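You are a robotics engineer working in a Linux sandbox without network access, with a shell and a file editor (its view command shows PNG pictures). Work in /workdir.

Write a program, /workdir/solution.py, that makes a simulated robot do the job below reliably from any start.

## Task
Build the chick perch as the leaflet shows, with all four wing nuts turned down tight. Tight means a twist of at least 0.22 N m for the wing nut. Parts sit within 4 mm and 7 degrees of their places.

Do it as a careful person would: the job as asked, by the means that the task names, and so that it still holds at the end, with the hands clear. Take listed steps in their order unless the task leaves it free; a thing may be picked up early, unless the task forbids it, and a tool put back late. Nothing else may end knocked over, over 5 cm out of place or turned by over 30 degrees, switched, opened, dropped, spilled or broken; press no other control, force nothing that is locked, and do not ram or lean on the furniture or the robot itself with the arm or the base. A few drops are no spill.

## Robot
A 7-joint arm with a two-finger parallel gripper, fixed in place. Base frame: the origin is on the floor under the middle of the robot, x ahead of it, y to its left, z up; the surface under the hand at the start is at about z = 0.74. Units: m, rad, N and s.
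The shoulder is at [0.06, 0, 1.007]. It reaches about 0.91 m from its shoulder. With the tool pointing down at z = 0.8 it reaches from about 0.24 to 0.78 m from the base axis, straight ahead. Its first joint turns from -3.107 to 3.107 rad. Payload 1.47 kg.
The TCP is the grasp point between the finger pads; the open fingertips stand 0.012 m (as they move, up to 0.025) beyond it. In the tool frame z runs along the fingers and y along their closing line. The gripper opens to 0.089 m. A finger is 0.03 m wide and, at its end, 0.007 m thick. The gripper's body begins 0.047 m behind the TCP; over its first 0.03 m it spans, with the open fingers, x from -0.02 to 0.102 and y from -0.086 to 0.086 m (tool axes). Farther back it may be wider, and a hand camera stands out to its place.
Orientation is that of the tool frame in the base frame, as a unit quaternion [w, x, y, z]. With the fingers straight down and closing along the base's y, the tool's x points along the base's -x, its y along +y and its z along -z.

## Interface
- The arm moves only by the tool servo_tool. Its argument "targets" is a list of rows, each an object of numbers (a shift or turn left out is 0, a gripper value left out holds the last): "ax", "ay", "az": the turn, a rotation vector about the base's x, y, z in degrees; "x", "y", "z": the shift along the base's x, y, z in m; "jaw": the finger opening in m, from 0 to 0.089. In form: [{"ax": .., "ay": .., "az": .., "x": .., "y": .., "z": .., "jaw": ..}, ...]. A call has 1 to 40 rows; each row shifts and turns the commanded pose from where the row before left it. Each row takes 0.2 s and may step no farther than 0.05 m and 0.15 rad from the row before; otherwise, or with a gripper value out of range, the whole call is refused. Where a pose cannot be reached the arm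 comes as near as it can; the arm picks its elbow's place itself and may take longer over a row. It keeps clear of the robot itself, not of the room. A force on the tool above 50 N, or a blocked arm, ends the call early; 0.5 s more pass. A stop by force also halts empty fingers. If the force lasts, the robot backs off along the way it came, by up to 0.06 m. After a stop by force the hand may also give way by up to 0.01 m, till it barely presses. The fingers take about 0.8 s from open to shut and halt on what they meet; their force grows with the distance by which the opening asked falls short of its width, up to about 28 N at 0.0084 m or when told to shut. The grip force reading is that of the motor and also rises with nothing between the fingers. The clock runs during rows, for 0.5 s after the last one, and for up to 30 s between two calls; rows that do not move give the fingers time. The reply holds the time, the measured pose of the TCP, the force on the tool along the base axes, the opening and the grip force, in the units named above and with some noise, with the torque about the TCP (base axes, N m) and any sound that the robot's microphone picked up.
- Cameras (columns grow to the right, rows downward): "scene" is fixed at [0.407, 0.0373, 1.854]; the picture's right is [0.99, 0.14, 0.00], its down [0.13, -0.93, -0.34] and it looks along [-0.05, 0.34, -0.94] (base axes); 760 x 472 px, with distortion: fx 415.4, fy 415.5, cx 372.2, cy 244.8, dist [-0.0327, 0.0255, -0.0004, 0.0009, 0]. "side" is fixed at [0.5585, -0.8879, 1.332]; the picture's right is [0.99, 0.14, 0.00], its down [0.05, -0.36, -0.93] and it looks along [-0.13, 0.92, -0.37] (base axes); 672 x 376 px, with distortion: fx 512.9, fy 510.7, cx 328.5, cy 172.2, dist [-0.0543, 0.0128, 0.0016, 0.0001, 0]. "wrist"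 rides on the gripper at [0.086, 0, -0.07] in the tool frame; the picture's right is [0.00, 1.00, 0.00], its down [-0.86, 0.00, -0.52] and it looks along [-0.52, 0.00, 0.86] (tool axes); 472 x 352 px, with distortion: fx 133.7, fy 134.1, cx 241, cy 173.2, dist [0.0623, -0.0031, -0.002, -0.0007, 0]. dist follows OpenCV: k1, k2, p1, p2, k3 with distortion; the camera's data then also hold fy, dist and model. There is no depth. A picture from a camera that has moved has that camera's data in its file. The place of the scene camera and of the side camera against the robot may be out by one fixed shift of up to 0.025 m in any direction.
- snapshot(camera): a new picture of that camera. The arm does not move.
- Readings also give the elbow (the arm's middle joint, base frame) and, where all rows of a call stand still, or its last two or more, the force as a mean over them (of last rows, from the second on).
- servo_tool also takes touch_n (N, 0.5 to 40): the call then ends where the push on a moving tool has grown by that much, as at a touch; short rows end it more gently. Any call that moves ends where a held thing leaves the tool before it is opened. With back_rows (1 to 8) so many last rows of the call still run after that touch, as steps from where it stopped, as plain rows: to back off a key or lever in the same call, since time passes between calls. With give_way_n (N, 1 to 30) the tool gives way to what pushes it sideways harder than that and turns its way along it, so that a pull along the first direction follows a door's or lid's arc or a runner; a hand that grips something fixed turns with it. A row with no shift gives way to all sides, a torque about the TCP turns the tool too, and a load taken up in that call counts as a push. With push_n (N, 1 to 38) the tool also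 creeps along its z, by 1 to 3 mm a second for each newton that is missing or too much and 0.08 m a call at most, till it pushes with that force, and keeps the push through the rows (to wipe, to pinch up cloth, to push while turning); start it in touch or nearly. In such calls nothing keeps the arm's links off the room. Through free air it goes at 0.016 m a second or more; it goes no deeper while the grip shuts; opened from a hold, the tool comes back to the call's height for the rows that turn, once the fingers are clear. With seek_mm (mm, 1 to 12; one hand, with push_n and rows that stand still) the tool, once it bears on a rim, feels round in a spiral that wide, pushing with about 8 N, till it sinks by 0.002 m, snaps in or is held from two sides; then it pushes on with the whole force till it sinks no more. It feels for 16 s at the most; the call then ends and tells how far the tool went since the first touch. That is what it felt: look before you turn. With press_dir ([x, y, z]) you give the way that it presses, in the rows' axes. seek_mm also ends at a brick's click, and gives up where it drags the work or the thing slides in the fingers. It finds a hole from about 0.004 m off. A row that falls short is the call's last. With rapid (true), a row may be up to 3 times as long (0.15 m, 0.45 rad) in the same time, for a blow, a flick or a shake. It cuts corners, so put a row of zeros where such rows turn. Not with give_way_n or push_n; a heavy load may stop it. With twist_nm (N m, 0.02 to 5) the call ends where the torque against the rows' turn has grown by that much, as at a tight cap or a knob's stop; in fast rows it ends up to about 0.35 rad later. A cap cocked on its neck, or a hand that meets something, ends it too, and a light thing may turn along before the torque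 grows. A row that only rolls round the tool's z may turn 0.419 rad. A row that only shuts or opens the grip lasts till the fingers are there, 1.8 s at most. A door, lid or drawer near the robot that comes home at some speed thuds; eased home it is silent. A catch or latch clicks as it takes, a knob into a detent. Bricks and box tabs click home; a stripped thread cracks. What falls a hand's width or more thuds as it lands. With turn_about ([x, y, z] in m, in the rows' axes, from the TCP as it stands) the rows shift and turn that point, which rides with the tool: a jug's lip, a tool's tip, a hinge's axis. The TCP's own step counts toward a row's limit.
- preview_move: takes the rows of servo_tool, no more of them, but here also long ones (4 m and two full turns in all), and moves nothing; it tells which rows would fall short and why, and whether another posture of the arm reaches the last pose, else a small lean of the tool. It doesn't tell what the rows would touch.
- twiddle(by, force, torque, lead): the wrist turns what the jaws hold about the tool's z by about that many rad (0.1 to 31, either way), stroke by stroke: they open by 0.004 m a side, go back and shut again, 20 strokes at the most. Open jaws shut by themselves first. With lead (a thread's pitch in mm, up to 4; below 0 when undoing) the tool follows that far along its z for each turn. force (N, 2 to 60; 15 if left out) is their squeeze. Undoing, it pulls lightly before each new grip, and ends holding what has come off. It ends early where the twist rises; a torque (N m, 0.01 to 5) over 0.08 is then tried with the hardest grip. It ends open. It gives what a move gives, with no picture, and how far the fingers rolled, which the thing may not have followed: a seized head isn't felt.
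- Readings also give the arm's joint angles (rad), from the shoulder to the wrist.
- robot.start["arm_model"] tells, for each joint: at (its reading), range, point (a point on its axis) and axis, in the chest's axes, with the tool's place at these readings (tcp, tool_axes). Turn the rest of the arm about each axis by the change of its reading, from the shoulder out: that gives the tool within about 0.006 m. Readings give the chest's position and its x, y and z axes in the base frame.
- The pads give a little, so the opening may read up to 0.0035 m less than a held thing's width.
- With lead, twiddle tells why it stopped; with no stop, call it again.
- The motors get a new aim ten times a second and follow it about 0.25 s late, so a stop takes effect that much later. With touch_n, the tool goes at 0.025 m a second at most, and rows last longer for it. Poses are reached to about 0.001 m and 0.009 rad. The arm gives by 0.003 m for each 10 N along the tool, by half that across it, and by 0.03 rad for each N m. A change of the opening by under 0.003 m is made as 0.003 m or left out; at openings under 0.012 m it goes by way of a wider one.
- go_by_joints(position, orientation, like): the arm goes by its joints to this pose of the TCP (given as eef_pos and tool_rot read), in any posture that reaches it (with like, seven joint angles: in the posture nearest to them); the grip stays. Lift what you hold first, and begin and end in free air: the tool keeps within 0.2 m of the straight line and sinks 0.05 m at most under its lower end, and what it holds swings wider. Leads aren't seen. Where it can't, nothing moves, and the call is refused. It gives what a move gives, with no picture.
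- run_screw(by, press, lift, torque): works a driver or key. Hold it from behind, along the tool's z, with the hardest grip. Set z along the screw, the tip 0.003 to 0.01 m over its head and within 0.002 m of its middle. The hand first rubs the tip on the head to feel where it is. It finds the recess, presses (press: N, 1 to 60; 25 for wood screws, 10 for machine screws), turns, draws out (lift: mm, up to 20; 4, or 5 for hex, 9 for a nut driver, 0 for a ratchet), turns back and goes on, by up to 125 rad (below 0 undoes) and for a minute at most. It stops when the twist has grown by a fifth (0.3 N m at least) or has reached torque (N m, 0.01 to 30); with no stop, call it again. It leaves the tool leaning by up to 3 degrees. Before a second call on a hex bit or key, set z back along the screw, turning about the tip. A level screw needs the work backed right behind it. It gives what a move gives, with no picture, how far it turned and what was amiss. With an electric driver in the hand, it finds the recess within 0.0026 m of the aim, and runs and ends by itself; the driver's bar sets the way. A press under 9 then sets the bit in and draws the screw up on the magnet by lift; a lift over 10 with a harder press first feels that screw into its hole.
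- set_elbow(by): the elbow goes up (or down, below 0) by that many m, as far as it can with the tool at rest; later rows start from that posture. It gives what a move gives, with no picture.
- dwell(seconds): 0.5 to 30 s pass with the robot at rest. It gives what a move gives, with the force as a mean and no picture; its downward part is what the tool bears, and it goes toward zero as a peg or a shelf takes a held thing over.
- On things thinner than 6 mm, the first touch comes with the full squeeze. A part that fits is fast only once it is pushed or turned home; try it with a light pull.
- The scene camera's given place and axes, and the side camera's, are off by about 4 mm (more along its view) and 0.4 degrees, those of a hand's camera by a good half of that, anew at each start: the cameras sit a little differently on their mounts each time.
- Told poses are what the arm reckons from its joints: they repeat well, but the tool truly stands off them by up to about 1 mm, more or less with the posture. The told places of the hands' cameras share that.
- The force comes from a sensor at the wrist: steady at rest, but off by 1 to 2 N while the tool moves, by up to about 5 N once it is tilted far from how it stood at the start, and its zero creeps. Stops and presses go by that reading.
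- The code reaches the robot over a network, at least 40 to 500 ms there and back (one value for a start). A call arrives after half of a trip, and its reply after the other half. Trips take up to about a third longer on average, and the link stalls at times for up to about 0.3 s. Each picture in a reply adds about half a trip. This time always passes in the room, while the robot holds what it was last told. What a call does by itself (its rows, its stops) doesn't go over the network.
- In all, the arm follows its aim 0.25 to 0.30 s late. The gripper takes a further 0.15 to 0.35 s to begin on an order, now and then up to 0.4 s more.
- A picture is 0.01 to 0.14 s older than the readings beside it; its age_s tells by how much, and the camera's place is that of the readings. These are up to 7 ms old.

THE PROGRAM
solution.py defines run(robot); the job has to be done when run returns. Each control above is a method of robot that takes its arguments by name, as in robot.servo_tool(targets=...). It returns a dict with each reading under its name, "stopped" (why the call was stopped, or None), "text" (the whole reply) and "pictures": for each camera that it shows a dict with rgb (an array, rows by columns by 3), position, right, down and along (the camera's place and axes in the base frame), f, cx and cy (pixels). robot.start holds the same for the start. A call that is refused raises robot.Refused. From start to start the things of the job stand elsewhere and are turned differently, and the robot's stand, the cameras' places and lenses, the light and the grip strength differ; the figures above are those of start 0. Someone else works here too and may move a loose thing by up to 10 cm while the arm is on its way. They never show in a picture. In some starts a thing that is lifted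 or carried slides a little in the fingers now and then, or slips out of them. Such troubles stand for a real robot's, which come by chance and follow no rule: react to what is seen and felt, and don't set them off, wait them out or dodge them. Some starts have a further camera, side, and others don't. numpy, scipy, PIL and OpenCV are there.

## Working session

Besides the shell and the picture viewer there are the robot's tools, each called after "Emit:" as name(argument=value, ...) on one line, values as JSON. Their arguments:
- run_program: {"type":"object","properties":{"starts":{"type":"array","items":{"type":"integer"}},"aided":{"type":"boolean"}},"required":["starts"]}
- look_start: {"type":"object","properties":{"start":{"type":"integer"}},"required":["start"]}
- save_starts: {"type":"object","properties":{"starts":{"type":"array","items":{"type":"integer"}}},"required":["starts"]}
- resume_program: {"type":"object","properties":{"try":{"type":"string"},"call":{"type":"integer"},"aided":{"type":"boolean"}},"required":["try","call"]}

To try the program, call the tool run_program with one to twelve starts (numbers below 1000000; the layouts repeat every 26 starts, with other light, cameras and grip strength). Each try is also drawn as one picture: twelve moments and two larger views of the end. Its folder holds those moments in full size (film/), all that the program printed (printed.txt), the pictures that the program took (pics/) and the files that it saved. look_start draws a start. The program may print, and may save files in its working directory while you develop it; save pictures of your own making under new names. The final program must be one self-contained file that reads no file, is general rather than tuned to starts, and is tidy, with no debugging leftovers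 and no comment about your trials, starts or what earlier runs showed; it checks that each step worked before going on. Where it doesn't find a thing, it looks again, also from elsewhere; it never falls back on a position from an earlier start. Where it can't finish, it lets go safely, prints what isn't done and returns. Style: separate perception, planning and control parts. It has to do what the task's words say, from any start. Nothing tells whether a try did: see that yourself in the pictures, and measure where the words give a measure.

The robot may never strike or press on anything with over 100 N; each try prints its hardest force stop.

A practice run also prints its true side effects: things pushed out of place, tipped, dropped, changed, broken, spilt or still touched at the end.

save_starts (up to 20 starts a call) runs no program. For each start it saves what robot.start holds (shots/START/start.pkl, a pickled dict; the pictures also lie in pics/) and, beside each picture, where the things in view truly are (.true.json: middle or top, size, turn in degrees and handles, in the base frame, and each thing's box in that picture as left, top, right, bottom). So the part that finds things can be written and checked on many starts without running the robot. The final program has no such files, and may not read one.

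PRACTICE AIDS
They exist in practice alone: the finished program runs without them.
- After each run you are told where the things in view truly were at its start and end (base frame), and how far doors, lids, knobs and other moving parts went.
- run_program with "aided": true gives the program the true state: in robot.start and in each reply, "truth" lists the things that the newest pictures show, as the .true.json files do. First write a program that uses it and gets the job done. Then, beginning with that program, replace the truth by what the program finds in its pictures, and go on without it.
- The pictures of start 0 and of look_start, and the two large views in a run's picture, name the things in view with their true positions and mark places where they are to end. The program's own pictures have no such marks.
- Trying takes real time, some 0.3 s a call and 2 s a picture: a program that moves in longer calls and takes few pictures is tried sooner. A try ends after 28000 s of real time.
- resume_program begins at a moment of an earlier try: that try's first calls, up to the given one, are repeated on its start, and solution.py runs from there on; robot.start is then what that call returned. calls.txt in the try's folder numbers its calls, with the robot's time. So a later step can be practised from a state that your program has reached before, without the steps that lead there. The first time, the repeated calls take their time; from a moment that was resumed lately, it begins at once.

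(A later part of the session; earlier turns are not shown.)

Emit:
run_program(starts=[261,262,264,266,268,270,281,283], aided=true)

```text
start 261: the program ran to its end; ended at 7000 s after 3720 calls; force stops 0; side effects: perch peg1 on the floor; picture: runs/045_start261/film.png
truly, at the start (base frame, m): pale rail middle [0.523, 0.379, 0.749], turned -5.0 degrees; stained rail middle [0.466, 0.452, 0.749], turned -2.0 degrees; stained rail middle [0.466, 0.592, 0.749], turned -168.0 degrees; round spacer middle [0.37, -0.092, 0.762], turned 99.0 degrees; round spacer middle [0.69, -0.259, 0.762], turned -168.0 degrees; round spacer middle [0.335, -0.308, 0.762], turned 122.0 degrees; round spacer middle [0.457, -0.224, 0.762], turned -41.0 degrees; round spacer middle [0.666, -0.335, 0.762], turned -70.0 degrees; round spacer middle [0.67, -0.179, 0.762], turned -126.0 degrees; wooden peg middle [0.533, -0.123, 0.77], turned -156.0 degrees; wooden peg middle [0.374, -0.219, 0.767], turned 104.0 degrees; treat cup middle [0.565, -0.2, 0.784], turned -90.0 degrees; small mirror middle [0.565, -0.275, 0.806], turned 0.0 degrees; wing nut middle [0.465, -0.099, 0.75], turned 95.0 degrees; wing nut middle [0.631, -0.265, 0.75], turned 91.0 degrees; wing nut middle [0.29, 0.043, 0.75], turned -53.0 degrees
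truly, at the end (base frame, m): pale rail middle [0.378, 0.238, 0.779], turned 90.0 degrees; stained rail middle [0.466, 0.452, 0.749], turned -2.0 degrees; stained rail middle [0.466, 0.592, 0.749], turned -168.0 degrees; round spacer middle [0.37, -0.092, 0.762], turned 99.0 degrees; round spacer middle [0.69, -0.259, 0.762], turned -168.0 degrees; round spacer middle [0.335, -0.308, 0.762], turned 122.0 degrees; round spacer middle [0.457, -0.224, 0.762], turned -41.0 degrees; round spacer middle [0.666, -0.335, 0.762], turned -70.0 degrees; round spacer middle [0.67, -0.179, 0.762], turned -126.0 degrees; wooden peg middle [0.38, 0.025, 0.775], turned -120.0 degrees; wooden peg middle [0.983, -0.568, 0.008], turned 26.0 degrees; treat cup middle [0.565, -0.2, 0.784], turned -90.0 degrees; small mirror middle [0.565, -0.275, 0.806], turned 0.0 degrees; wing nut middle [0.465, -0.099, 0.75], turned 95.0 degrees; wing nut middle [0.631, -0.265, 0.75], turned 91.0 degrees; wing nut middle [0.29, 0.043, 0.75], turned -53.0 degrees
drop pale rail
#100 pale rail slipped out of fingers
#599 peg does not go in
#990 peg is not where it seemed to be
#1456 peg is not where it seemed to be
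#1858 peg is not where it seemed to be
#2320 peg is not where it seemed to be
#2640 peg is not where it seemed to be
#3073 peg is not where it seemed to be
#3715 peg is not where it seemed to be
Stopped: the peg is not where it seemed to be. Not done: set the left peg; put the first rear right spacer on its bolt; put the first rear left spacer on its bolt; put the front right spacer on its bolt; put the front left spacer on its bolt; put the second rear right spacer on its bolt; put the second rear left spacer on its bolt; put the front stained rail on its bolts; put the rear stained rail on its bolts.
cpu 1622 s, views 1680, calls 3720

start 262: the program ran to its end; ended at 4215 s after 2018 calls; force stops 0; side effects: none; picture: runs/045_start262/film.png
truly, at the start (base frame, m): pale rail middle [0.154, 0.6, 0.749], turned 46.0 degrees; stained rail middle [0.092, 0.653, 0.749], turned 37.0 degrees; stained rail middle [0.005, 0.741, 0.749], turned -133.0 degrees; round spacer middle [0.504, 0.098, 0.762], turned -56.0 degrees; round spacer middle [0.697, 0.083, 0.762], turned 48.0 degrees; round spacer middle [0.36, 0.191, 0.762], turned 48.0 degrees; round spacer middle [0.434, 0.114, 0.762], turned -122.0 degrees; round spacer middle [0.277, 0.201, 0.762], turned -34.0 degrees; round spacer middle [0.515, -0.003, 0.762], turned 143.0 degrees; wooden peg middle [0.707, 0.139, 0.767], turned -46.0 degrees; wooden peg middle [0.585, 0.348, 0.767], turned -29.0 degrees; treat cup middle [0.612, 0.258, 0.784], turned -45.0 degrees; small mirror middle [0.665, 0.205, 0.806], turned 45.0 degrees; wing nut middle [0.596, 0.056, 0.75], turned -107.0 degrees; wing nut middle [0.563, 0.191, 0.75], turned -32.0 degrees; wing nut middle [0.515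, 0.267, 0.75], turned 78.0 degrees
truly, at the end (base frame, m): pale rail middle [0.169, 0.44, 0.779], turned 135.0 degrees; stained rail middle [0.092, 0.653, 0.749], turned 37.0 degrees; stained rail middle [0.005, 0.741, 0.749], turned -133.0 degrees; round spacer middle [0.504, 0.098, 0.762], turned -56.0 degrees; round spacer middle [0.697, 0.083, 0.762], turned 48.0 degrees; round spacer middle [0.36, 0.191, 0.762], turned 48.0 degrees; round spacer middle [0.434, 0.114, 0.762], turned -122.0 degrees; round spacer middle [0.277, 0.201, 0.762], turned -34.0 degrees; round spacer middle [0.515, -0.003, 0.762], turned 143.0 degrees; wooden peg middle [0.322, 0.286, 0.775], turned -18.0 degrees; wooden peg middle [0.026, 0.498, 0.767], turned 13.0 degrees; treat cup middle [0.612, 0.258, 0.784], turned -45.0 degrees; small mirror middle [0.665, 0.205, 0.806], turned 45.0 degrees; wing nut middle [0.596, 0.056, 0.75], turned -107.0 degrees; wing nut middle [0.563, 0.191, 0.75], turned -32.0 degrees; wing nut middle [0.515, 0.267, 0.75], turned 78.0 degrees
drop pale rail
#103 pale rail slipped out of fingers
#556 peg does not go in
#778 peg does not go in
#975 peg does not go in
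#1182 peg does not go in
#1400 peg does not go in
#1603 peg does not go in
#1808 peg does not go in
#2007 peg does not go in
Stopped: the peg does not go in. Not done: set the left peg; put the first rear right spacer on its bolt; put the first rear left spacer on its bolt; put the front right spacer on its bolt; put the front left spacer on its bolt; put the second rear right spacer on its bolt; put the second rear left spacer on its bolt; put the front stained rail on its bolts; put the rear stained rail on its bolts.
cpu 155 s, views 484, calls 2018

start 264: the program ran to its end; ended at 937 s after 469 calls; force stops 0; side effects: none; picture: runs/045_start264/film.png
truly, at the start (base frame, m): pale rail middle [0.497, 0.333, 0.749], turned -5.0 degrees; stained rail middle [0.489, 0.433, 0.749], turned -6.0 degrees; stained rail middle [0.512, 0.57, 0.749], turned -159.0 degrees; round spacer middle [0.344, -0.082, 0.762], turned 173.0 degrees; round spacer middle [0.557, -0.149, 0.762], turned -94.0 degrees; round spacer middle [0.405, -0.215, 0.762], turned 51.0 degrees; round spacer middle [0.337, 0.126, 0.762], turned 108.0 degrees; round spacer middle [0.819, -0.253, 0.762], turned -88.0 degrees; round spacer middle [0.435, -0.105, 0.762], turned 177.0 degrees; wooden peg middle [0.466, -0.291, 0.767], turned -1.0 degrees; wooden peg middle [0.679, 0.079, 0.767], turned -67.0 degrees; treat cup middle [0.615, -0.25, 0.784], turned -90.0 degrees; small mirror middle [0.615, -0.325, 0.806], turned 0.0 degrees; wing nut middle [0.491, -0.178, 0.75], turned -61.0 degrees; wing nut middle [0.401, -0.321, 0.75], turned 142.0 degrees; wing nut middle [0.683, -0.285, 0.75], turned 25.0 degrees
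truly, at the end (base frame, m): pale rail middle [0.43, 0.1, 0.779], turned 90.0 degrees; stained rail middle [0.516, 0.1, 0.832], turned 90.0 degrees; stained rail middle [0.6, 0.1, 0.877], turned -90.0 degrees; round spacer middle [0.601, -0.025, 0.8], turned -166.0 degrees; round spacer middle [0.601, 0.226, 0.8], turned -42.0 degrees; round spacer middle [0.515, -0.026, 0.8], turned 51.0 degrees; round spacer middle [0.515, 0.225, 0.8], turned 105.0 degrees; round spacer middle [0.601, 0.225, 0.845], turned -45.0 degrees; round spacer middle [0.6, -0.026, 0.845], turned -124.0 degrees; wooden peg middle [0.43, -0.025, 0.779], turned 27.0 degrees; wooden peg middle [0.43, 0.225, 0.779], turned -32.0 degrees; treat cup middle [0.615, -0.25, 0.784], turned -90.0 degrees; small mirror middle [0.615, -0.325, 0.806], turned 0.0 degrees; wing nut middle [0.491, -0.178, 0.75], turned -61.0 degrees; wing nut middle [0.401, -0.321, 0.75], turned 142.0 degrees; wing nut middle [0.683, -0.285, 0.75], turned 25.0 degrees
drop pale rail
#87 pale rail slipped out of fingers
#323 spacer slipped out of fingers
drop stained rail
#380 stained rail slipped out of fingers
drop stained rail
#430 stained rail slipped out of fingers
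The chick perch is built.
cpu 73 s, views 128, calls 469

start 266: the program ran to its end; ended at 1590 s after 633 calls; force stops 0; side effects: none; picture: runs/045_start266/film.png
truly, at the start (base frame, m): pale rail middle [0.483, 0.321, 0.749], turned -1.0 degrees; stained rail middle [0.514, 0.416, 0.749], turned -11.0 degrees; stained rail middle [0.519, 0.553, 0.749], turned -162.0 degrees; round spacer middle [0.422, -0.404, 0.762], turned 169.0 degrees; round spacer middle [0.291, 0.105, 0.762], turned 85.0 degrees; round spacer middle [0.32, -0.287, 0.762], turned 117.0 degrees; round spacer middle [0.343, -0.356, 0.762], turned 168.0 degrees; round spacer middle [0.714, 0.077, 0.762], turned -170.0 degrees; round spacer middle [0.353, -0.133, 0.762], turned -33.0 degrees; wooden peg middle [0.62, -0.086, 0.767], turned -138.0 degrees; wooden peg middle [0.546, -0.423, 0.767], turned -111.0 degrees; treat cup middle [0.565, -0.25, 0.784], turned -90.0 degrees; small mirror middle [0.565, -0.325, 0.806], turned 0.0 degrees; wing nut middle [0.367, -0.198, 0.75], turned -112.0 degrees; wing nut middle [0.436, -0.267, 0.75], turned 25.0 degrees; wing nut middle [0.291, -0.039, 0.75], turned 131.0 degrees
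truly, at the end (base frame, m): pale rail middle [0.381, 0.101, 0.779], turned 90.0 degrees; stained rail middle [0.466, 0.101, 0.832], turned 90.0 degrees; stained rail middle [0.551, 0.101, 0.877], turned 90.0 degrees; round spacer middle [0.55, 0.225, 0.8], turned -114.0 degrees; round spacer middle [0.466, -0.025, 0.8], turned 25.0 degrees; round spacer middle [0.551, -0.024, 0.8], turned 170.0 degrees; round spacer middle [0.551, -0.024, 0.845], turned -147.0 degrees; round spacer middle [0.551, 0.226, 0.845], turned -155.0 degrees; round spacer middle [0.466, 0.226, 0.8], turned 26.0 degrees; wooden peg middle [0.381, 0.225, 0.779], turned -89.0 degrees; wooden peg middle [0.38, -0.025, 0.779], turned -63.0 degrees; treat cup middle [0.565, -0.25, 0.784], turned -90.0 degrees; small mirror middle [0.565, -0.325, 0.806], turned 0.0 degrees; wing nut middle [0.367, -0.198, 0.75], turned -112.0 degrees; wing nut middle [0.436, -0.267, 0.75], turned 25.0 degrees; wing nut middle [0.291, -0.039, 0.75], turned 131.0 degrees
drop pale rail
#102 pale rail slipped out of fingers
#288 fingers did not close well on pale rail
#304 fingers did not close well on pale rail
drop stained rail
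#529 stained rail slipped out of fingers
drop stained rail
#579 stained rail slipped out of fingers
The chick perch is built.
cpu 150 s, views 195, calls 633

start 268: the program ran to its end; ended at 2938 s after 1446 calls; force stops 0; side effects: none; picture: runs/045_start268/film.png
truly, at the start (base frame, m): pale rail middle [0.212, 0.531, 0.749], turned 49.0 degrees; stained rail middle [0.118, 0.583, 0.749], turned 55.0 degrees; stained rail middle [0.018, 0.651, 0.749], turned 41.0 degrees; round spacer middle [0.653, 0.094, 0.762], turned -97.0 degrees; round spacer middle [0.651, 0.435, 0.762], turned 118.0 degrees; round spacer middle [0.841, 0.239, 0.762], turned 19.0 degrees; round spacer middle [0.641, -0.074, 0.762], turned -88.0 degrees; round spacer middle [0.484, 0.042, 0.762], turned -134.0 degrees; round spacer middle [0.496, 0.127, 0.762], turned -25.0 degrees; wooden peg middle [0.554, 0.095, 0.767], turned 169.0 degrees; wooden peg middle [0.618, 0.194, 0.767], turned -12.0 degrees; treat cup middle [0.682, 0.187, 0.784], turned -45.0 degrees; small mirror middle [0.735, 0.134, 0.806], turned 45.0 degrees; wing nut middle [0.577, 0.426, 0.75], turned -118.0 degrees; wing nut middle [0.283, 0.217, 0.75], turned -20.0 degrees; wing nut middle [0.721, 0.038, 0.75], turned 176.0 degrees
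truly, at the end (base frame, m): pale rail middle [0.303, 0.304, 0.779], turned -45.0 degrees; stained rail middle [0.365, 0.363, 0.832], turned 136.0 degrees; stained rail middle [0.425, 0.424, 0.877], turned 135.0 degrees; round spacer middle [0.276, 0.453, 0.8], turned -12.0 degrees; round spacer middle [0.513, 0.337, 0.845], turned 117.0 degrees; round spacer middle [0.337, 0.513, 0.845], turned 46.0 degrees; round spacer middle [0.453, 0.276, 0.8], turned -72.0 degrees; round spacer middle [0.337, 0.513, 0.8], turned -79.0 degrees; round spacer middle [0.513, 0.336, 0.8], turned -15.0 degrees; wooden peg middle [0.392, 0.216, 0.779], turned 179.0 degrees; wooden peg middle [0.215, 0.392, 0.78], turned -167.0 degrees; treat cup middle [0.682, 0.187, 0.784], turned -45.0 degrees; small mirror middle [0.735, 0.134, 0.806], turned 45.0 degrees; wing nut middle [0.577, 0.426, 0.75], turned -118.0 degrees; wing nut middle [0.283, 0.217, 0.75], turned -20.0 degrees; wing nut middle [0.721, 0.038, 0.75], turned 176.0 degrees
drop pale rail
#94 pale rail slipped out of fingers
drop stained rail
#380 stained rail slipped out of fingers
drop stained rail
#459 stained rail slipped out of fingers
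#710 hand met something on its way to stained rai
#719 stained rail is no longer where it was
#939 stained rail is no longer where it was
#1172 stained rail is no longer where it was
The chick perch is built.
cpu 572 s, views 564, calls 1446

start 270: the program ran to its end; ended at 1007 s after 421 calls; force stops 0; side effects: none; picture: runs/045_start270/film.png
truly, at the start (base frame, m): pale rail middle [0.227, 0.554, 0.749], turned 43.0 degrees; stained rail middle [0.131, 0.56, 0.749], turned 47.0 degrees; stained rail middle [0.026, 0.649, 0.749], turned -118.0 degrees; round spacer middle [0.623, 0.122, 0.762], turned 164.0 degrees; round spacer middle [0.438, 0.136, 0.762], turned -100.0 degrees; round spacer middle [0.577, 0.059, 0.762], turned -146.0 degrees; round spacer middle [0.575, -0.077, 0.762], turned -41.0 degrees; round spacer middle [0.646, 0.008, 0.762], turned -128.0 degrees; round spacer middle [0.741, 0.371, 0.762], turned 92.0 degrees; wooden peg middle [0.515, 0.178, 0.767], turned -76.0 degrees; wooden peg middle [0.556, 0.221, 0.767], turned -37.0 degrees; treat cup middle [0.682, 0.187, 0.784], turned -45.0 degrees; small mirror middle [0.735, 0.134, 0.806], turned 45.0 degrees; wing nut middle [0.592, 0.35, 0.75], turned -39.0 degrees; wing nut middle [0.462, 0.061, 0.75], turned -151.0 degrees; wing nut middle [0.798, 0.134, 0.75], turned 96.0 degrees
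truly, at the end (base frame, m): pale rail middle [0.304, 0.305, 0.779], turned 135.0 degrees; stained rail middle [0.425, 0.425, 0.877], turned 135.0 degrees; stained rail middle [0.364, 0.363, 0.832], turned -45.0 degrees; round spacer middle [0.513, 0.337, 0.845], turned 166.0 degrees; round spacer middle [0.336, 0.512, 0.8], turned -51.0 degrees; round spacer middle [0.453, 0.276, 0.8], turned -131.0 degrees; round spacer middle [0.276, 0.452, 0.8], turned 49.0 degrees; round spacer middle [0.513, 0.336, 0.8], turned -107.0 degrees; round spacer middle [0.336, 0.513, 0.845], turned 122.0 degrees; wooden peg middle [0.215, 0.393, 0.779], turned -27.0 degrees; wooden peg middle [0.393, 0.216, 0.779], turned -30.0 degrees; treat cup middle [0.682, 0.187, 0.784], turned -45.0 degrees; small mirror middle [0.735, 0.134, 0.806], turned 45.0 degrees; wing nut middle [0.592, 0.35, 0.75], turned -39.0 degrees; wing nut middle [0.462, 0.061, 0.75], turned -151.0 degrees; wing nut middle [0.798, 0.134, 0.75], turned 96.0 degrees
drop pale rail
#96 pale rail slipped out of fingers
drop stained rail
#318 stained rail slipped out of fingers
drop stained rail
#375 stained rail slipped out of fingers
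The chick perch is built.
cpu 72 s, views 121, calls 421

start 281: the program ran to its end; ended at 2200 s after 942 calls; force stops 0; side effects: none; picture: runs/045_start281/film.png
truly, at the start (base frame, m): pale rail middle [0.152, 0.574, 0.749], turned 45.0 degrees; stained rail middle [0.075, 0.64, 0.749], turned 50.0 degrees; stained rail middle [-0.006, 0.749, 0.749], turned -123.0 degrees; round spacer middle [0.33, 0.169, 0.762], turned 49.0 degrees; round spacer middle [0.503, 0.044, 0.762], turned 9.0 degrees; round spacer middle [0.468, 0.236, 0.762], turned 26.0 degrees; round spacer middle [0.63, -0.005, 0.762], turned 120.0 degrees; round spacer middle [0.544, 0.12, 0.762], turned -157.0 degrees; round spacer middle [0.758, 0.267, 0.762], turned -176.0 degrees; wooden peg middle [0.537, 0.513, 0.767], turned 11.0 degrees; wooden peg middle [0.657, 0.417, 0.767], turned -27.0 degrees; treat cup middle [0.647, 0.223, 0.784], turned -45.0 degrees; small mirror middle [0.7, 0.17, 0.806], turned 45.0 degrees; wing nut middle [0.241, 0.256, 0.75], turned -136.0 degrees; wing nut middle [0.694, 0.095, 0.75], turned -5.0 degrees; wing nut middle [0.355, 0.112, 0.75], turned -38.0 degrees
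truly, at the end (base frame, m): pale rail middle [0.269, 0.339, 0.779], turned 135.0 degrees; stained rail middle [0.329, 0.4, 0.832], turned -44.0 degrees; stained rail middle [0.355, 0.5, 0.807], turned 168.0 degrees; round spacer middle [0.418, 0.312, 0.8], turned 33.0 degrees; round spacer middle [0.24, 0.488, 0.8], turned 87.0 degrees; round spacer middle [0.478, 0.371, 0.845], turned 71.0 degrees; round spacer middle [0.478, 0.371, 0.8], turned 166.0 degrees; round spacer middle [0.301, 0.549, 0.8], turned -108.0 degrees; round spacer middle [0.301, 0.549, 0.846], turned -147.0 degrees; wooden peg middle [0.357, 0.251, 0.779], turned 8.0 degrees; wooden peg middle [0.181, 0.428, 0.779], turned 20.0 degrees; treat cup middle [0.647, 0.223, 0.784], turned -45.0 degrees; small mirror middle [0.7, 0.17, 0.806], turned 45.0 degrees; wing nut middle [0.241, 0.256, 0.75], turned -136.0 degrees; wing nut middle [0.694, 0.095, 0.75], turned -5.0 degrees; wing nut middle [0.355, 0.112, 0.75], turned -38.0 degrees
drop pale rail
#92 pale rail slipped out of fingers
drop stained rail
#327 stained rail slipped out of fingers
drop stained rail
#388 stained rail slipped out of fingers
#630 fingers did not close well on stained rail
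#645 fingers did not close well on stained rail
#658 fingers did not close well on stained rail
#672 fingers did not close well on stained rail
#686 fingers did not close well on stained rail
#695 stained rail is no longer where it was
#937 fingers did not close well on stained rail
Stopped: the fingers did not close well on the stained rail. Not done: put the rear stained rail on its bolts.
cpu 309 s, views 333, calls 942

start 283: the program ran to its end; ended at 995 s after 485 calls; force stops 0; side effects: none; picture: runs/045_start283/film.png
truly, at the start (base frame, m): pale rail middle [0.131, 0.659, 0.749], turned 48.0 degrees; stained rail middle [0.107, 0.735, 0.749], turned -139.0 degrees; stained rail middle [0.002, 0.784, 0.749], turned 35.0 degrees; round spacer middle [0.502, 0.226, 0.762], turned 134.0 degrees; round spacer middle [0.436, 0.117, 0.762], turned 32.0 degrees; round spacer middle [0.392, 0.186, 0.762], turned 116.0 degrees; round spacer middle [0.561, 0.287, 0.762], turned -172.0 degrees; round spacer middle [0.407, 0.262, 0.762], turned -103.0 degrees; round spacer middle [0.551, 0.168, 0.762], turned -73.0 degrees; wooden peg middle [0.69, 0.188, 0.767], turned -123.0 degrees; wooden peg middle [0.524, 0.088, 0.767], turned 167.0 degrees; treat cup middle [0.612, 0.329, 0.784], turned -45.0 degrees; small mirror middle [0.665, 0.276, 0.806], turned 45.0 degrees; wing nut middle [0.48, 0.273, 0.75], turned 47.0 degrees; wing nut middle [0.754, 0.307, 0.75], turned -29.0 degrees; wing nut middle [0.474, 0.634, 0.75], turned -145.0 degrees
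truly, at the end (base frame, m): pale rail middle [0.233, 0.446, 0.779], turned -45.0 degrees; stained rail middle [0.294, 0.506, 0.832], turned 135.0 degrees; stained rail middle [0.354, 0.567, 0.877], turned 135.0 degrees; round spacer middle [0.205, 0.595, 0.8], turned 180.0 degrees; round spacer middle [0.382, 0.418, 0.8], turned 92.0 degrees; round spacer middle [0.266, 0.654, 0.8], turned 161.0 degrees; round spacer middle [0.441, 0.478, 0.8], turned -143.0 degrees; round spacer middle [0.265, 0.655, 0.845], turned -67.0 degrees; round spacer middle [0.441, 0.477, 0.845], turned -40.0 degrees; wooden peg middle [0.322, 0.358, 0.779], turned -75.0 degrees; wooden peg middle [0.145, 0.534, 0.779], turned -132.0 degrees; treat cup middle [0.612, 0.329, 0.784], turned -45.0 degrees; small mirror middle [0.665, 0.276, 0.806], turned 45.0 degrees; wing nut middle [0.48, 0.273, 0.75], turned 51.0 degrees; wing nut middle [0.754, 0.307, 0.75], turned -29.0 degrees; wing nut middle [0.474, 0.634, 0.75], turned -145.0 degrees
drop pale rail
#83 pale rail slipped out of fingers
#323 stained rail is no longer where it was
drop stained rail
#359 stained rail slipped out of fingers
drop stained rail
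#431 stained rail slipped out of fingers
The chick perch is built.
cpu 76 s, views 131, calls 485
```

```bash
cd /workdir; for s in 261 262; do echo == $s; grep -v "    view\| set_e \| servo \| go_by " runs/045_start$s/log.txt | awk '/CHAOS/{f=1} f{print} /set_peg/{if(f)exit}' | cut -c1-150; done
```

```text
== 261
!! CHAOS pale rail 11 28
!! SETBACK the pale rail slipped out of the fingers
  > recover  t=207
  > lay_pale_rail t=216
  > fetch pale rail   t=216
  > locate pale rail t=216
  > hunt pale rail  t=216
    spot pale rail []
    SEARCH pale rail score 0.30 at [422.8 211.3 787.4] lean 0 err[-47.2 -34.7   0.4] yaw-0.3 tilt0
    spot pale rail []
    SEARCH pale rail score 0.31 at [424.6 212.7 787.5] lean 0 err[-45.4 -33.3   0.5] yaw-0.3 tilt0
    spot pale rail []
    SEARCH pale rail score 0.33 at [418.6 208.  787.5] lean 0 notruth
    spot pale rail []
    SEARCH pale rail score 0.24 at [470.1 246.7 787.5] lean 0 err[0.1 0.7 0.5] yaw-0.3 tilt0
    spot pale rail []
    SEARCH pale rail score 0.30 at [430.2 216.9 787.8] lean 0 err[-39.8 -29.1   0.8] yaw-0.3 tilt0
    spot pale rail []
    SEARCH pale rail score 0.31 at [470.2 246.6 787.9] lean 0 err[0.2 0.6 0.9] yaw-0.3 tilt0
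    spot pale rail []
    SEARCH pale rail score 0.31 at [431.3 217.6 787.6] lean 0 err[-38.7 -28.4   0.6] yaw-0.3 tilt0
    spot pale rail []
    SEARCH pale rail score 0.24 at [470.3 246.7 787.6] lean 0 err[0.3 0.7 0.6] yaw-0.3 tilt0
    spot pale rail []
    SEARCH pale rail score 0.30 at [431.  217.4 787.8] lean 0 err[-39.  -28.6   0.8] yaw-0.3 tilt0
    spot pale rail []
    SEARCH pale rail score 0.04 at [359.  129.1 781.5] lean 17 notruth
    spot pale rail []
    SEARCH pale rail score 0.05 at [574.7 -98.4 815.3] lean 0 notruth
    spot pale rail []
    SEARCH pale rail score 0.04 at [589.8  71.7 787.7] lean 0 notruth
    spot pale rail []
    SEARCH pale rail score 0.04 at [763.9 321.8 891.6] lean 77 notruth
    spot pale rail []
    SEARCH pale rail score 0.07 at [405.5 578.5 768.5] lean 0 notruth
    spot pale rail []
    SEARCH pale rail score 0.05 at [683.2 410.  760.6] lean 42 notruth
    spot pale rail []
    SEARCH pale rail score 0.01 at [726.2  68.1 893.9] lean 8 notruth
    spot pale rail []
    SEARCH pale rail score 0.04 at [ 542.9 -137.   797. ] lean 90 notruth
    spot pale rail []
    SEARCH pale rail score 0.03 at [ 585.3 -139.4  797.2] lean 89 notruth
    spot pale rail []
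    SEARCH pale rail score 0.01 at [ 752.1 -440.4  794.6] lean 92 notruth
    spot pale rail []
    fit pale rail 1 score 0.65 moved [ 1.1 -0.1  0. ] [-0. -0.  0.] notruth
    fit pale rail 1 score 0.65 moved [0. 0. 0.] [-0. -0.  0.] notruth
    grasp cost 0.2 open 50 lean 0
  > take pale rail   t=730
    fit pale rail 2 score 0.69 moved [ 0.   0.  -0.1] [ 0.  -0.  -0.1] notruth
    fit pale rail 1 score 0.74 moved [-0.1  0.  -0.1] [-0. -0. -0.] err[-38.5 -28.3   0.4] yaw-0.3 tilt0
  > present base   t=744
    fit pale rail 1 score 0.67 moved [-0.   0.1 -0.1] [-0.  -0.3 -0.1] err[  0.2 -48.    0. ] yaw0.1 tilt0
    fit base 1 score 0.84 moved [-0.   0.2  0. ] [ 0.   0.  -0.1] 
    fit pale rail 1 score 0.74 moved [-0.  -0.1  0.4] [ 0.  -0.4  0. ] notruth
    fit base 2 score 0.72 moved [ 0.1 -0.3 -0. ] [-0. -0.  0.] 
  > work_in     t=752
  > let_go t=797
  > confirm pale rail    t=800
    SEAT pale rail score 0.76 at [378.5 150.6 779.2] lean 0 off [-1.6  0.2 -0.5] 1 notruth
  > set_peg  t=800
== 262
!! CHAOS pale rail 10 26
!! SETBACK the pale rail slipped out of the fingers
  > recover  t=244
  > lay_pale_rail t=254
  > fetch pale rail   t=254
  > locate pale rail t=254
  > hunt pale rail  t=254
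    spot pale rail []
    SEARCH pale rail score 0.29 at [249.  491.7 786. ] lean 0 err[ 0.   0.7 -1. ] yaw0.7 tilt180
    spot pale rail []
    SEARCH pale rail score 0.25 at [264.3 433.3 786.8] lean 0 err[ 15.3 -57.7  -0.2] yaw0.9 tilt180
    spot pale rail []
    SEARCH pale rail score 0.26 at [270.1 409.  785.7] lean 0 notruth
    spot pale rail []
    SEARCH pale rail score 0.28 at [259.9 445.1 785. ] lean 0 err[ 10.9 -45.9  -2. ] yaw0.5 tilt180
    spot pale rail []
    SEARCH pale rail score 0.27 at [270.5 408.7 786.1] lean 0 notruth
    spot pale rail []
    SEARCH pale rail score 0.23 at [249.2 492.2 785.8] lean 0 err[ 0.2  1.2 -1.2] yaw0.9 tilt180
    spot pale rail []
    SEARCH pale rail score 0.29 at [271.5 405.6 786. ] lean 0 notruth
    spot pale rail []
    SEARCH pale rail score 0.24 at [249.3 491.7 784.8] lean 0 err[ 0.3  0.7 -2.2] yaw0.7 tilt180
    spot pale rail []
    SEARCH pale rail score 0.33 at [271.  406.8 785.9] lean 0 notruth
    spot pale rail []
    SEARCH pale rail score 0.22 at [263.3 436.7 785.1] lean 0 err[ 14.3 -54.3  -1.9] yaw0.3 tilt180
    spot pale rail []
    SEARCH pale rail score 0.27 at [259.9 447.8 785.9] lean 0 err[ 10.9 -43.2  -1.1] yaw0.6 tilt180
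    spot pale rail []
    SEARCH pale rail score 0.04 at [471.  413.4 789.2] lean 0 notruth
    spot pale rail []
    SEARCH pale rail score 0.05 at [307.8 541.5 793.1] lean 90 notruth
    spot pale rail []
    SEARCH pale rail score 0.06 at [ -3.4 595.5 773.8] lean 87 notruth
    spot pale rail []
    SEARCH pale rail score 0.05 at [-70.7 654.3 767.2] lean 0 notruth
    spot pale rail []
    SEARCH pale rail score 0.03 at [559.9 332.9 800.3] lean 48 notruth
    spot pale rail []
    SEARCH pale rail score 0.04 at [557.8 286.4 796.9] lean 91 notruth
    spot pale rail []
    SEARCH pale rail score 0.04 at [509.  360.1 797.1] lean 90 notruth
    spot pale rail []
    fit pale rail 1 score 0.70 moved [ 2.5  0.7 -0.1] [-0.  -0.  -0.1] notruth
    fit pale rail 1 score 0.71 moved [ 0.  -0.  -0.1] [ 0. -0. -0.] notruth
    grasp cost 0.2 open 50 lean 0
  > take pale rail   t=789
    fit pale rail 2 score 0.60 moved [-0.1 -0.5 -0. ] [-0.  -0.  -0.1] notruth
    fit pale rail 1 score 0.67 moved [-0.  -0.4 -0.9] [ 0. -0.  0.] notruth
  > present base   t=805
    fit pale rail 1 score 0.72 moved [ 0.   1.  -2.3] [-0.   0.4 -0.1] notruth
    fit base 1 score 0.84 moved [-0.2  0.4 -0.4] [-0.  0. -0.] 
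    fit pale rail 1 score 0.69 moved [-0.  -0.2  0.4] [ 0.  -0.5  0.2] notruth
    fit base 2 score 0.78 moved [-0.  -0.1 -0. ] [-0.  0.  0.] 
  > work_in     t=814
  > let_go t=830
  > confirm pale rail    t=833
    SEAT pale rail score 0.89 at [233.3 376.  775.9] lean 0 off [-0.1 -0.1 -1.3] 1 notruth
  > set_peg  t=833
```

```bash
cd /workdir/dev; sed -n '1,/^def likeness/p' src/c_perception.py
```

```text
# ======================================================================================
# Perception
# ======================================================================================

Sighting = namedtuple("Sighting", "pose score")
LEAST_MATCH = 0.2                       # the share of its outline that a thing must show
SHINY = (NUT, MIRROR)                   # these may mirror the cloth


def best_of(sightings):
    return max(sightings, key=lambda sighting: sighting.score)


def ramp(values, zero, one):
    return np.clip((values - zero) / (one - zero), 0, 1)


def sample(image, pixels, how=cv2.INTER_LINEAR):
    pixels = pixels.astype(np.float32)
    return cv2.remap(image, pixels[..., 0], pixels[..., 1], how, borderMode=cv2.BORDER_CONSTANT)


class View:
    """One picture of the hand's camera; mount corrects the camera's told place."""

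    BODY_ROW = 268                      # below this row the gripper's body fills the picture

    def __init__(self, picture, tool, gap, mount):
        self.image = cv2.GaussianBlur(np.asarray(picture["rgb"], np.float32), (0, 0), 0.6)
        self.focal = np.array([picture["f"], picture["fy"]])
        self.centre = np.array([picture["cx"], picture["cy"]])
        self.dist = np.array(picture["dist"], float)
        axes = np.stack([picture["right"], picture["down"], picture["along"]], 1)
        self.told = shift(*picture["position"])
        self.told[:3, :3] = Rotation.from_matrix(axes).as_matrix()
        self.camera = self.told @ mount
        self.tool, self.gap = tool, gap
        self.free = self.beside_hand(gap)
        self.colour, self.cues = self.read_colours()

    def project(self, points, camera=None):
        camera = self.camera if camera is None else camera
        local = (points - place_of(camera)) @ camera[:3, :3]
        x, y = (local[..., axis] / np.maximum(local[..., 2], 1e-3) for axis in (0, 1))
        k1, k2, p1, p2 = self.dist[:4]
        square = np.minimum(x * x + y * y, 6)
        gain = 1 + k1 * square + k2 * square ** 2
        return np.stack([x * gain + 2 * p1 * x * y + p2 * (square + 2 * x * x),
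                         y * gain + 2 * p2 * x * y + p1 * (square + 2 * y * y)], -1) * self.focal + self.centre

    def rays(self):
        """The direction in which each pixel looks."""
        pixels = np.indices(self.free.shape)[::-1].reshape(2, -1).T
        flat = cv2.undistortPoints(((pixels - self.centre) / self.focal)[:, None], np.eye(3), self.dist)[:, 0]
        rays = np.c_[flat, np.ones(len(flat))] @ self.camera[:3, :3].T
        return rays / norm(rays, axis=1, keepdims=True)

    def beside_hand(self, gap):
        """1 where the picture shows the room and 0 where it shows the hand."""
        hand = np.zeros(self.image.shape[:2], np.uint8)
        for solid in finger_solids(gap):
            corners = self.project(apply(self.tool, skin(solid, 0.02)))
            cv2.fillConvexPoly(hand, cv2.convexHull(np.round(corners).astype(np.int32)), 1)
        hand[self.BODY_ROW:], hand[:3], hand[:, :3], hand[:, -3:] = 1, 1, 1, 1
        return 1 - cv2.dilate(hand, np.ones((5, 5), np.uint8))

    def beside(self, things):
        """1 where the picture shows neither the hand nor any of the things."""
        free = self.free.copy()
        for thing in things:
            for points in thing.shape.skins:
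                local = apply(inv(self.camera) @ thing.pose, points)
                local = local[norm(local[:, :2], axis=1) < 2.4 * local[:, 2]]
                if len(local):
                    corners = np.round(self.project(apply(self.camera, local))).astype(np.int32)
                    cv2.fillConvexPoly(free, cv2.convexHull(corners), 0)
        return free

    def read_colours(self):
        """Each pixel's redness, blueness and lightness against the cloth, and how much it looks like each material."""
        log = np.log(self.image + 4)
        colour = np.dstack([log[..., 0] - log[..., 1], log[..., 2] - log[..., 1], log[..., 1]])
        green = (colour[..., 0] < -0.1) & (colour[..., 1] < -0.08) & (self.image[..., 1] > 20) & (self.free > 0)
        cloth = np.median(colour[green if green.any() else self.free > 0], 0)
        red, blue, light = np.moveaxis(colour - cloth, 2, 0)
        warm = red + 0.75 * (cloth[0] + 0.35)           # the same for a paler or a deeper green
        ruddy = warm - 0.3 * light
        vivid = np.clip(1 - 1.35 * (cloth[0] + 0.33) - 0.33 * (cloth[2] - 4.2), 0.55, 1)      # less if washed out
        red = red / vivid
        around = cv2.medianBlur(np.uint8(40 * log[..., 1]), 21) / 40
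        gleam = ramp(log[..., 1] - around, 0.25, 0.5) * ramp(blue, 0.1, 0.25)
        cues = {"cloth": ramp(red, 0.3, 0.12) * ramp(blue, 0.5, 0.35) * (1 - gleam),
                "paper": ramp(light, 0.1, 0.4) * ramp(red, 0.1, 0.25) * ramp(blue - warm, -0.35, -0.15),
                "pale": ramp(red, 0.2, 0.35) * ramp(ruddy, 0.7, 0.5) * ramp(light, -0.2, 0.3),
                "stain": ramp(ruddy, 0.5, 0.75) * ramp(warm, 0.4, 0.55),
                "red": ramp(ruddy, 0.9, 1.3),
                "yellow": ramp(blue / vivid, -0.45, -0.8) * ramp(light, -0.1, 0.3) * ramp(red, 0.2, 0.35),
                "shine": ramp(red + light, 0.0, 1.2) * ramp(warm - 0.5 * blue, 0.5, 0.3)}
        return colour - cloth, {name: np.round(255 * cue).astype(np.uint8) for name, cue in cues.items()}

    def find_edges(self, points, tangents, reach):
        """For points on a model's edges: the picture's edge within reach pixels, its normal and its contrast."""
        pixels = self.project(points)
        along = self.project(points + 1e-4 * tangents) - pixels
        along /= norm(along, axis=1, keepdims=True) + 1e-12
        across = along[:, ::-1] * [-1, 1]
        offsets = np.arange(-reach - 1.5, reach + 1.51, 0.5)
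        lines = pixels[:, None] + offsets[:, None] * across[:, None]
        profile = sum(sample(self.image, lines + side * along[:, None], cv2.INTER_CUBIC) for side in (-0.7, 0.7)) / 2
        change = profile[:, 2:] - profile[:, :-2]
        slope, offsets = norm(change, axis=2), offsets[1:-1]
        peaks = (slope[:, 1:-1] >= slope[:, :-2]) & (slope[:, 1:-1] >= slope[:, 2:])
        best = np.argmax(peaks * slope[:, 1:-1] * np.exp(-0.5 * (offsets[1:-1] / reach) ** 2), 1) + 1
        rows = np.arange(len(points))
        before, top, after = (slope[rows, best + step] for step in (-1, 0, 1))
        found = offsets[best] + np.clip(0.25 * (after - before) / np.maximum(2 * top - before - after, 1e-6), -1, 1)
        found += 0.15 * np.sign(change[rows, best].sum(1))          # blur spreads the brighter side
        contrast = top * peaks[rows, best - 1] / (norm(profile[rows, best + 1], axis=1) + 60)
        return pixels + found[:, None] * across, across, contrast


def from_above(views, cue, height, xs, ys, things=(), slant=1.8):
    """A cue mapped onto a level plane, and where it was seen: the hand and the things given hide it.

    Each spot is taken from the views that look most steeply down on it.
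    """
    total, weights = np.zeros((2, len(ys), len(xs)), np.float32)
    for view in views:
        eye = place_of(view.camera) - height * UP
        columns, rows = (np.flatnonzero(abs(axis - at) < slant * eye[2]) for axis, at in ((xs, eye[0]), (ys, eye[1])))
        if len(columns) and len(rows):
            x, y = np.meshgrid(xs[columns], ys[rows])
            pixels = view.project(np.dstack([x, y, 0 * x + height]))
            square = (x - eye[0]) ** 2 + (y - eye[1]) ** 2 + eye[2] ** 2
            weight = sample(view.beside(things), pixels, cv2.INTER_NEAREST) * (eye[2] ** 2 / square) ** 6 / square
            total[np.ix_(rows, columns)] += weight * sample(view.cues[cue], pixels) / 255
            weights[np.ix_(rows, columns)] += weight
    return total / np.maximum(weights, 1e-9), np.float32(weights > 0)


def spot(shape, views, middle, span, things=(), foot=TABLE, cell=0.002, most=1):
    """The places within span of middle that look most like a standing shape, the likeliest first."""
    margin = int((shape.radius + 0.018) / cell)
    steps = np.arange(-int(span / cell) - margin, int(span / cell) + margin + 1) * cell
    xs, ys = middle[0] + steps, middle[1] + steps
    maps = {(height, cue): from_above(views, cue.split()[-1], foot + height, xs, ys, things)
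            for height, cue, _ in shape.patches}
    x, y = np.meshgrid(*[np.arange(-margin, margin + 1) * cell] * 2)
    best, yaws = np.zeros((2, len(steps) - 2 * margin, len(steps) - 2 * margin))
    for yaw in np.arange(0, max(shape.period, 1e-6), np.clip(2.5 * cell / shape.radius, 2 * DEG, 12 * DEG)):
        along, across = x * np.cos(yaw) + y * np.sin(yaw), y * np.cos(yaw) - x * np.sin(yaw)
        score = 1
        for patch in shape.patches:
            region = patch.region(along, across).astype(np.float32)
            cue, seen = (cv2.matchTemplate(layer, region / region.sum(), cv2.TM_CCORR) for layer in maps[patch[:2]])
            share = cue / np.maximum(seen, 0.6)
            score = score * (1 - share - 0.3 * ramp(seen, 0.5, 0) if patch.cue.startswith("no ") else share).clip(0)
        yaws[score > best] = yaw
        best = np.maximum(best, score)
    sightings = []
    smooth = cv2.GaussianBlur(best, (0, 0), 1.5)
    rows, columns = np.nonzero(smooth == ndimage.maximum_filter(smooth, int(0.015 / cell) | 1))
    for index in np.argsort(-smooth[rows, columns])[:most]:
        row, column = rows[index], columns[index]
        pose = standing(xs[column + margin], ys[row + margin], yaws[row, column], foot)
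        sightings.append(Sighting(pose, best[max(row - 1, 0):row + 2, max(column - 1, 0):column + 2].max()))
    return sightings


def cast(solid, start, way):
    """How many times way rays go from start till they enter a solid (infinite if never), and across which axis."""
    way = np.where(abs(way) < 1e-9, 1e-9, way)
    near, far = (solid.middle - solid.half - start) / way, (solid.middle + solid.half - start) / way
    enter, leave = np.minimum(near, far), np.maximum(near, far)
    if solid.round:
        offset, square = (start - solid.middle)[..., :2], (way[:, :2] ** 2).sum(1)
        closest = -(offset * way[:, :2]).sum(1) / square
        miss = ((offset + closest[:, None] * way[:, :2]) ** 2).sum(1)
        half = np.sqrt(np.maximum(solid.half[0] ** 2 - miss, 0) / square)
        enter[:, :2], leave[:, :2] = (closest - half)[:, None], (closest + half)[:, None]
    entry = enter.max(1).clip(0)
    return np.where(entry < leave.min(1), entry, np.inf), enter.argmax(1)


def hidden(points, eye, things):
    """Which of the points cannot be seen from eye for the things in between."""
    covered = np.zeros(len(points), bool)
    for shape, pose in things:
        start = apply(inv(pose), points)
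        for solid in shape.solids:
            covered |= cast(solid, start, apply(inv(pose), eye) - start)[0] < 1
    return covered


def match_edges(shape, pose, view, others, reach):
    """The shape's edge points that show in a view, with the picture's edges next to them."""
    eye = place_of(view.camera)
    outline = shape.outline(apply(inv(pose), eye))
    points = apply(pose, outline[:, :3])
    tangents, outward = outline[:, 3:6] @ pose[:3, :3].T, outline[:, 6:] @ pose[:3, :3].T
    seen = (sample(view.free, view.project(points)[None], cv2.INTER_NEAREST)[0] > 0) & (points[:, 2] > TABLE + 0.005)
    seen &= ((points - eye) @ view.camera[:3, 2] > 0.03) & (norm((points - eye)[:, :2], axis=1) < 0.26)
    seen[seen] = ~hidden((points + 0.001 * outward)[seen], eye, [(shape, pose), *others])
    return (points[seen], *view.find_edges(points[seen], tangents[seen], reach)) if seen.any() else None


def bare_share(thing, view, things):
    """How much of a thing's place shows the bare cloth in a view, and how much of the place is in sight."""
    eye, points = place_of(view.camera), apply(thing.pose, thing.shape.core)
    pixels = view.project(points)[None]
    seen = (sample(view.free, pixels, cv2.INTER_NEAREST)[0] > 0) & ((points - eye) @ view.camera[:3, 2] > 0.03)
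    seen &= ~hidden(points, eye, nearby(thing.shape, thing.pose, things))
    return (sample(view.cues["cloth"], pixels)[0] * seen).sum() / 255 / max(seen.sum(), 1), seen.mean()


def shows(thing, view, things):
    """Whether a view bears out that a thing is at its pose: it covers the cloth there, and has edges."""
    bare, seen = bare_share(thing, view, things)
    edges = fit(thing.shape, thing.pose, [view], things, [0.0005] * 6, (2,)).score
    return seen < 0.2 or (bare < 0.2 or thing.shape in SHINY) and edges > LEAST_MATCH


def nearby(shape, pose, things):
    return [(thing.shape, thing.pose) for thing in things
            if norm((thing.place - place_of(pose))[:2]) < thing.shape.radius + shape.radius + 0.1]


def fit(shape, pose, views, things, spread, reaches=(4, 3, 2, 1.5), pivot=None, calibrate=False):
    """Moves a pose until the shape's edges lie on the pictures' edges.

    spread is how far the pose may be out, as three shifts and three turns about pivot (by default its own frame).
    Gives a Sighting, whose score is the share of the outline that was matched.
    With calibrate, the camera's mount is fitted too and the views are corrected.
    """
    pivot = pose if pivot is None else pivot
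    others = nearby(shape, pose, things)
    spread = np.array([*spread, *([0.004] * 3 + [0.01] * 3 if calibrate else [])]) + 1e-7
    values, score = np.zeros(len(spread)), 0.0

    def motion(trial):
        return pivot @ nudge(trial[:6]) @ inv(pivot)

    def misses(trial, view, points, edges, normals):
        camera = view.told @ nudge(trial[6:]) if calibrate else view.camera
        return ((view.project(apply(motion(trial), points), camera) - edges) * normals).sum(1)

    for reach in reaches:
        rows = []
        for view in views:
            match = match_edges(shape, motion(values) @ pose, view, others, reach)
            if match:
                seen = (view, apply(inv(motion(values)), match[0]), match[1], match[2])
                miss = misses(values, *seen)
                slopes = [(misses(values + step, *seen) - miss) / 1e-6 for step in 1e-6 * np.eye(len(values))]
                rows.append(np.stack([miss, match[3], *slopes], 1))
        if not rows:
            return Sighting(pose, 0.0)
        rows = np.vstack(rows)
        miss, strength, slopes = rows[:, 0], np.clip(rows[:, 1] / 0.12, 0, 1) ** 2, rows[:, 2:]
        step = np.zeros(len(values))
        for _ in range(6):
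            weights = strength / (1 + ((miss + slopes @ step) / (0.35 * reach)) ** 2) ** 2
            step = -np.linalg.solve(slopes.T @ (slopes * weights[:, None]) + np.diag(spread ** -2),
                                    slopes.T @ (weights * miss) + values / spread ** 2)
        values += step
        score = np.mean(strength * (abs(miss + slopes @ step) < 0.7))
        if calibrate:
            for view in views:
                view.camera = view.told @ nudge(values[6:])
    return Sighting(motion(values) @ pose, score)


def colour_change(colours, reference):
    return ramp(norm((colours - reference) * [1, 0.7, 0.45], axis=-1), 0.08, 0.25)


def slid(pose, views, span=0.02, cell=0.0002):
    """A rail's pose, moved along itself to where its holes show best; its long edges tell nothing of that."""
    steps, window = (np.arange(-round(size / cell), round(size / cell) + 1) * cell for size in (span + 0.01, 0.01))
    odd = np.zeros(len(steps))
    for view, hole in product(views, (-HOLE_Y, HOLE_Y)):
        x, y = np.meshgrid(hole + steps, [0, -0.0015, 0.0015, -0.008, 0.008, -0.011, 0.011])
        pixels = view.project(apply(pose, np.dstack([x, y, 0 * x + RAIL_Z])))
        colours, seen = sample(view.colour, pixels), sample(view.free, pixels, cv2.INTER_NEAREST).min(0)
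        detail = norm(np.gradient(pixels[0], axis=0), axis=1) / cell / 1000
        odd += seen * detail.clip(0, 2) * colour_change(colours[:3], colours[3:].mean(0)).mean(0)
    scores = np.convolve(odd, np.clip((RAIL_HOLE - abs(window)) / 0.001, -1, 1), "valid") * cell
    alongs = np.linspace(-span, span, len(scores))
    return pose @ shift(alongs[np.argmax(scores - 0.03 * abs(alongs))])


PLAIN = (BASE, HOLDER, PALE_RAIL, STAINED_RAIL)         # things with large faces of one colour
UNSURE = 0.35                                           # how odd a spot counts that cannot be judged
# The cue that a shape shows above some height, and the share of it that stands out; a nut mirrors what it stands on.
MARKS = {PEG: ("stain", PEG_HEAD, 1), NUT: ("shine", 0, 0.6), CUP: ("red", STUB, 1), STAINED_RAIL: ("stain", 0, 1),
         MIRROR: ("yellow", 0.086, 1), SPACER: ("pale", 0, 1), PALE_RAIL: ("pale", 0, 1)}


class Clues:
    """What a view shows that the known things do not account for."""

    def __init__(self, view, things, within_table):
        self.view, self.within_table = view, within_table
        depth, faces = self.foresee(things)
        odd = 1 - view.cues["cloth"] / 255
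        for face in np.unique(faces[faces > 1]):
            colours = view.colour[faces == face]
            odd[faces == face] = np.maximum(colour_change(colours, np.median(colours, 0)), UNSURE)
        known = (ndimage.minimum_filter(faces, 3) == ndimage.maximum_filter(faces, 3)) & (faces > 0)
        log = np.log(view.image + 25)
        across, down = (cv2.Sobel(log, cv2.CV_32F, *order, scale=1 / 8) for order in ((1, 0), (0, 1)))
        slopes = np.dstack([(across ** 2 - down ** 2).sum(2), 2 * (across * down).sum(2)])      # at twice their angle
        size = norm(slopes, axis=2, keepdims=True) + 1e-9
        slopes = cv2.GaussianBlur(slopes / size * ramp(np.sqrt(size), 0.02, 0.16), (0, 0), 0.7)
        self.layers = np.dstack([depth, np.where(known, odd, UNSURE), slopes]).astype(np.float32)

    def foresee(self, things):
        """For each pixel how far off the known things are, and the number of the plain face it shows (cloth: 1)."""
        eye, rays = place_of(self.view.camera), self.view.rays()
        depth = (TABLE - eye[2]) / np.minimum(rays[:, 2], -0.01)
        faces = np.where(self.within_table(eye + depth[:, None] * rays) > 0.008, 1, 0)
        for index, thing in enumerate(things):
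            into, size = inv(thing.pose), np.hypot(thing.shape.radius, thing.shape.height / 2)
            near = np.flatnonzero(norm(np.cross(rays, thing.middle - eye), axis=1) < size)
            for solid in thing.shape.solids:
                entry, axis = cast(solid, apply(into, eye), rays[near] @ into[:3, :3].T)
                first = entry < depth[near]
                depth[near[first]] = entry[first]
                faces[near[first]] = (2 + 3 * index + axis[first]) * (thing.shape in PLAIN)
        return (layer.reshape(self.view.free.shape) * self.view.free for layer in (depth, faces))

    def at(self, points):
        """For rows of points: their pixels, whether they are in sight, how odd they look and the slopes there."""
        pixels = self.view.project(points)
        layers = sample(self.layers, pixels)
        seen = norm(points - place_of(self.view.camera), axis=-1) < np.minimum(layers[..., 0] + 0.004, 0.38)
        return pixels, seen, layers[..., 1], layers[..., 2:]


def evenly(rows, count):
    return rows[np.linspace(0, len(rows) - 1, count).astype(int)]


@lru_cache(maxsize=None)
def aspects(shape, count=400):
    """Directions all round a shape, and for each the points and tangents of the edges that show from there."""
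    heights, angles = np.linspace(-1, 1, count + 2)[1:-1], np.pi * (3 - 5 ** 0.5) * np.arange(count)
    directions = np.c_[np.sqrt(1 - heights ** 2)[:, None] * np.c_[np.cos(angles), np.sin(angles)], heights]
    table = []
    for eye in shape.middle + directions * (0.14 + shape.radius):
        edges = shape.outline(eye)
        edges = edges[~hidden(edges[:, :3] + 0.001 * edges[:, 6:], eye, [(shape, np.eye(4))])]
        table.append(evenly(edges, 56)[:, :6] - np.r_[shape.middle, 0, 0, 0])
    return directions, np.array(table, np.float32)


def likeness(shape, turns, middles, clues, edges=True):
```

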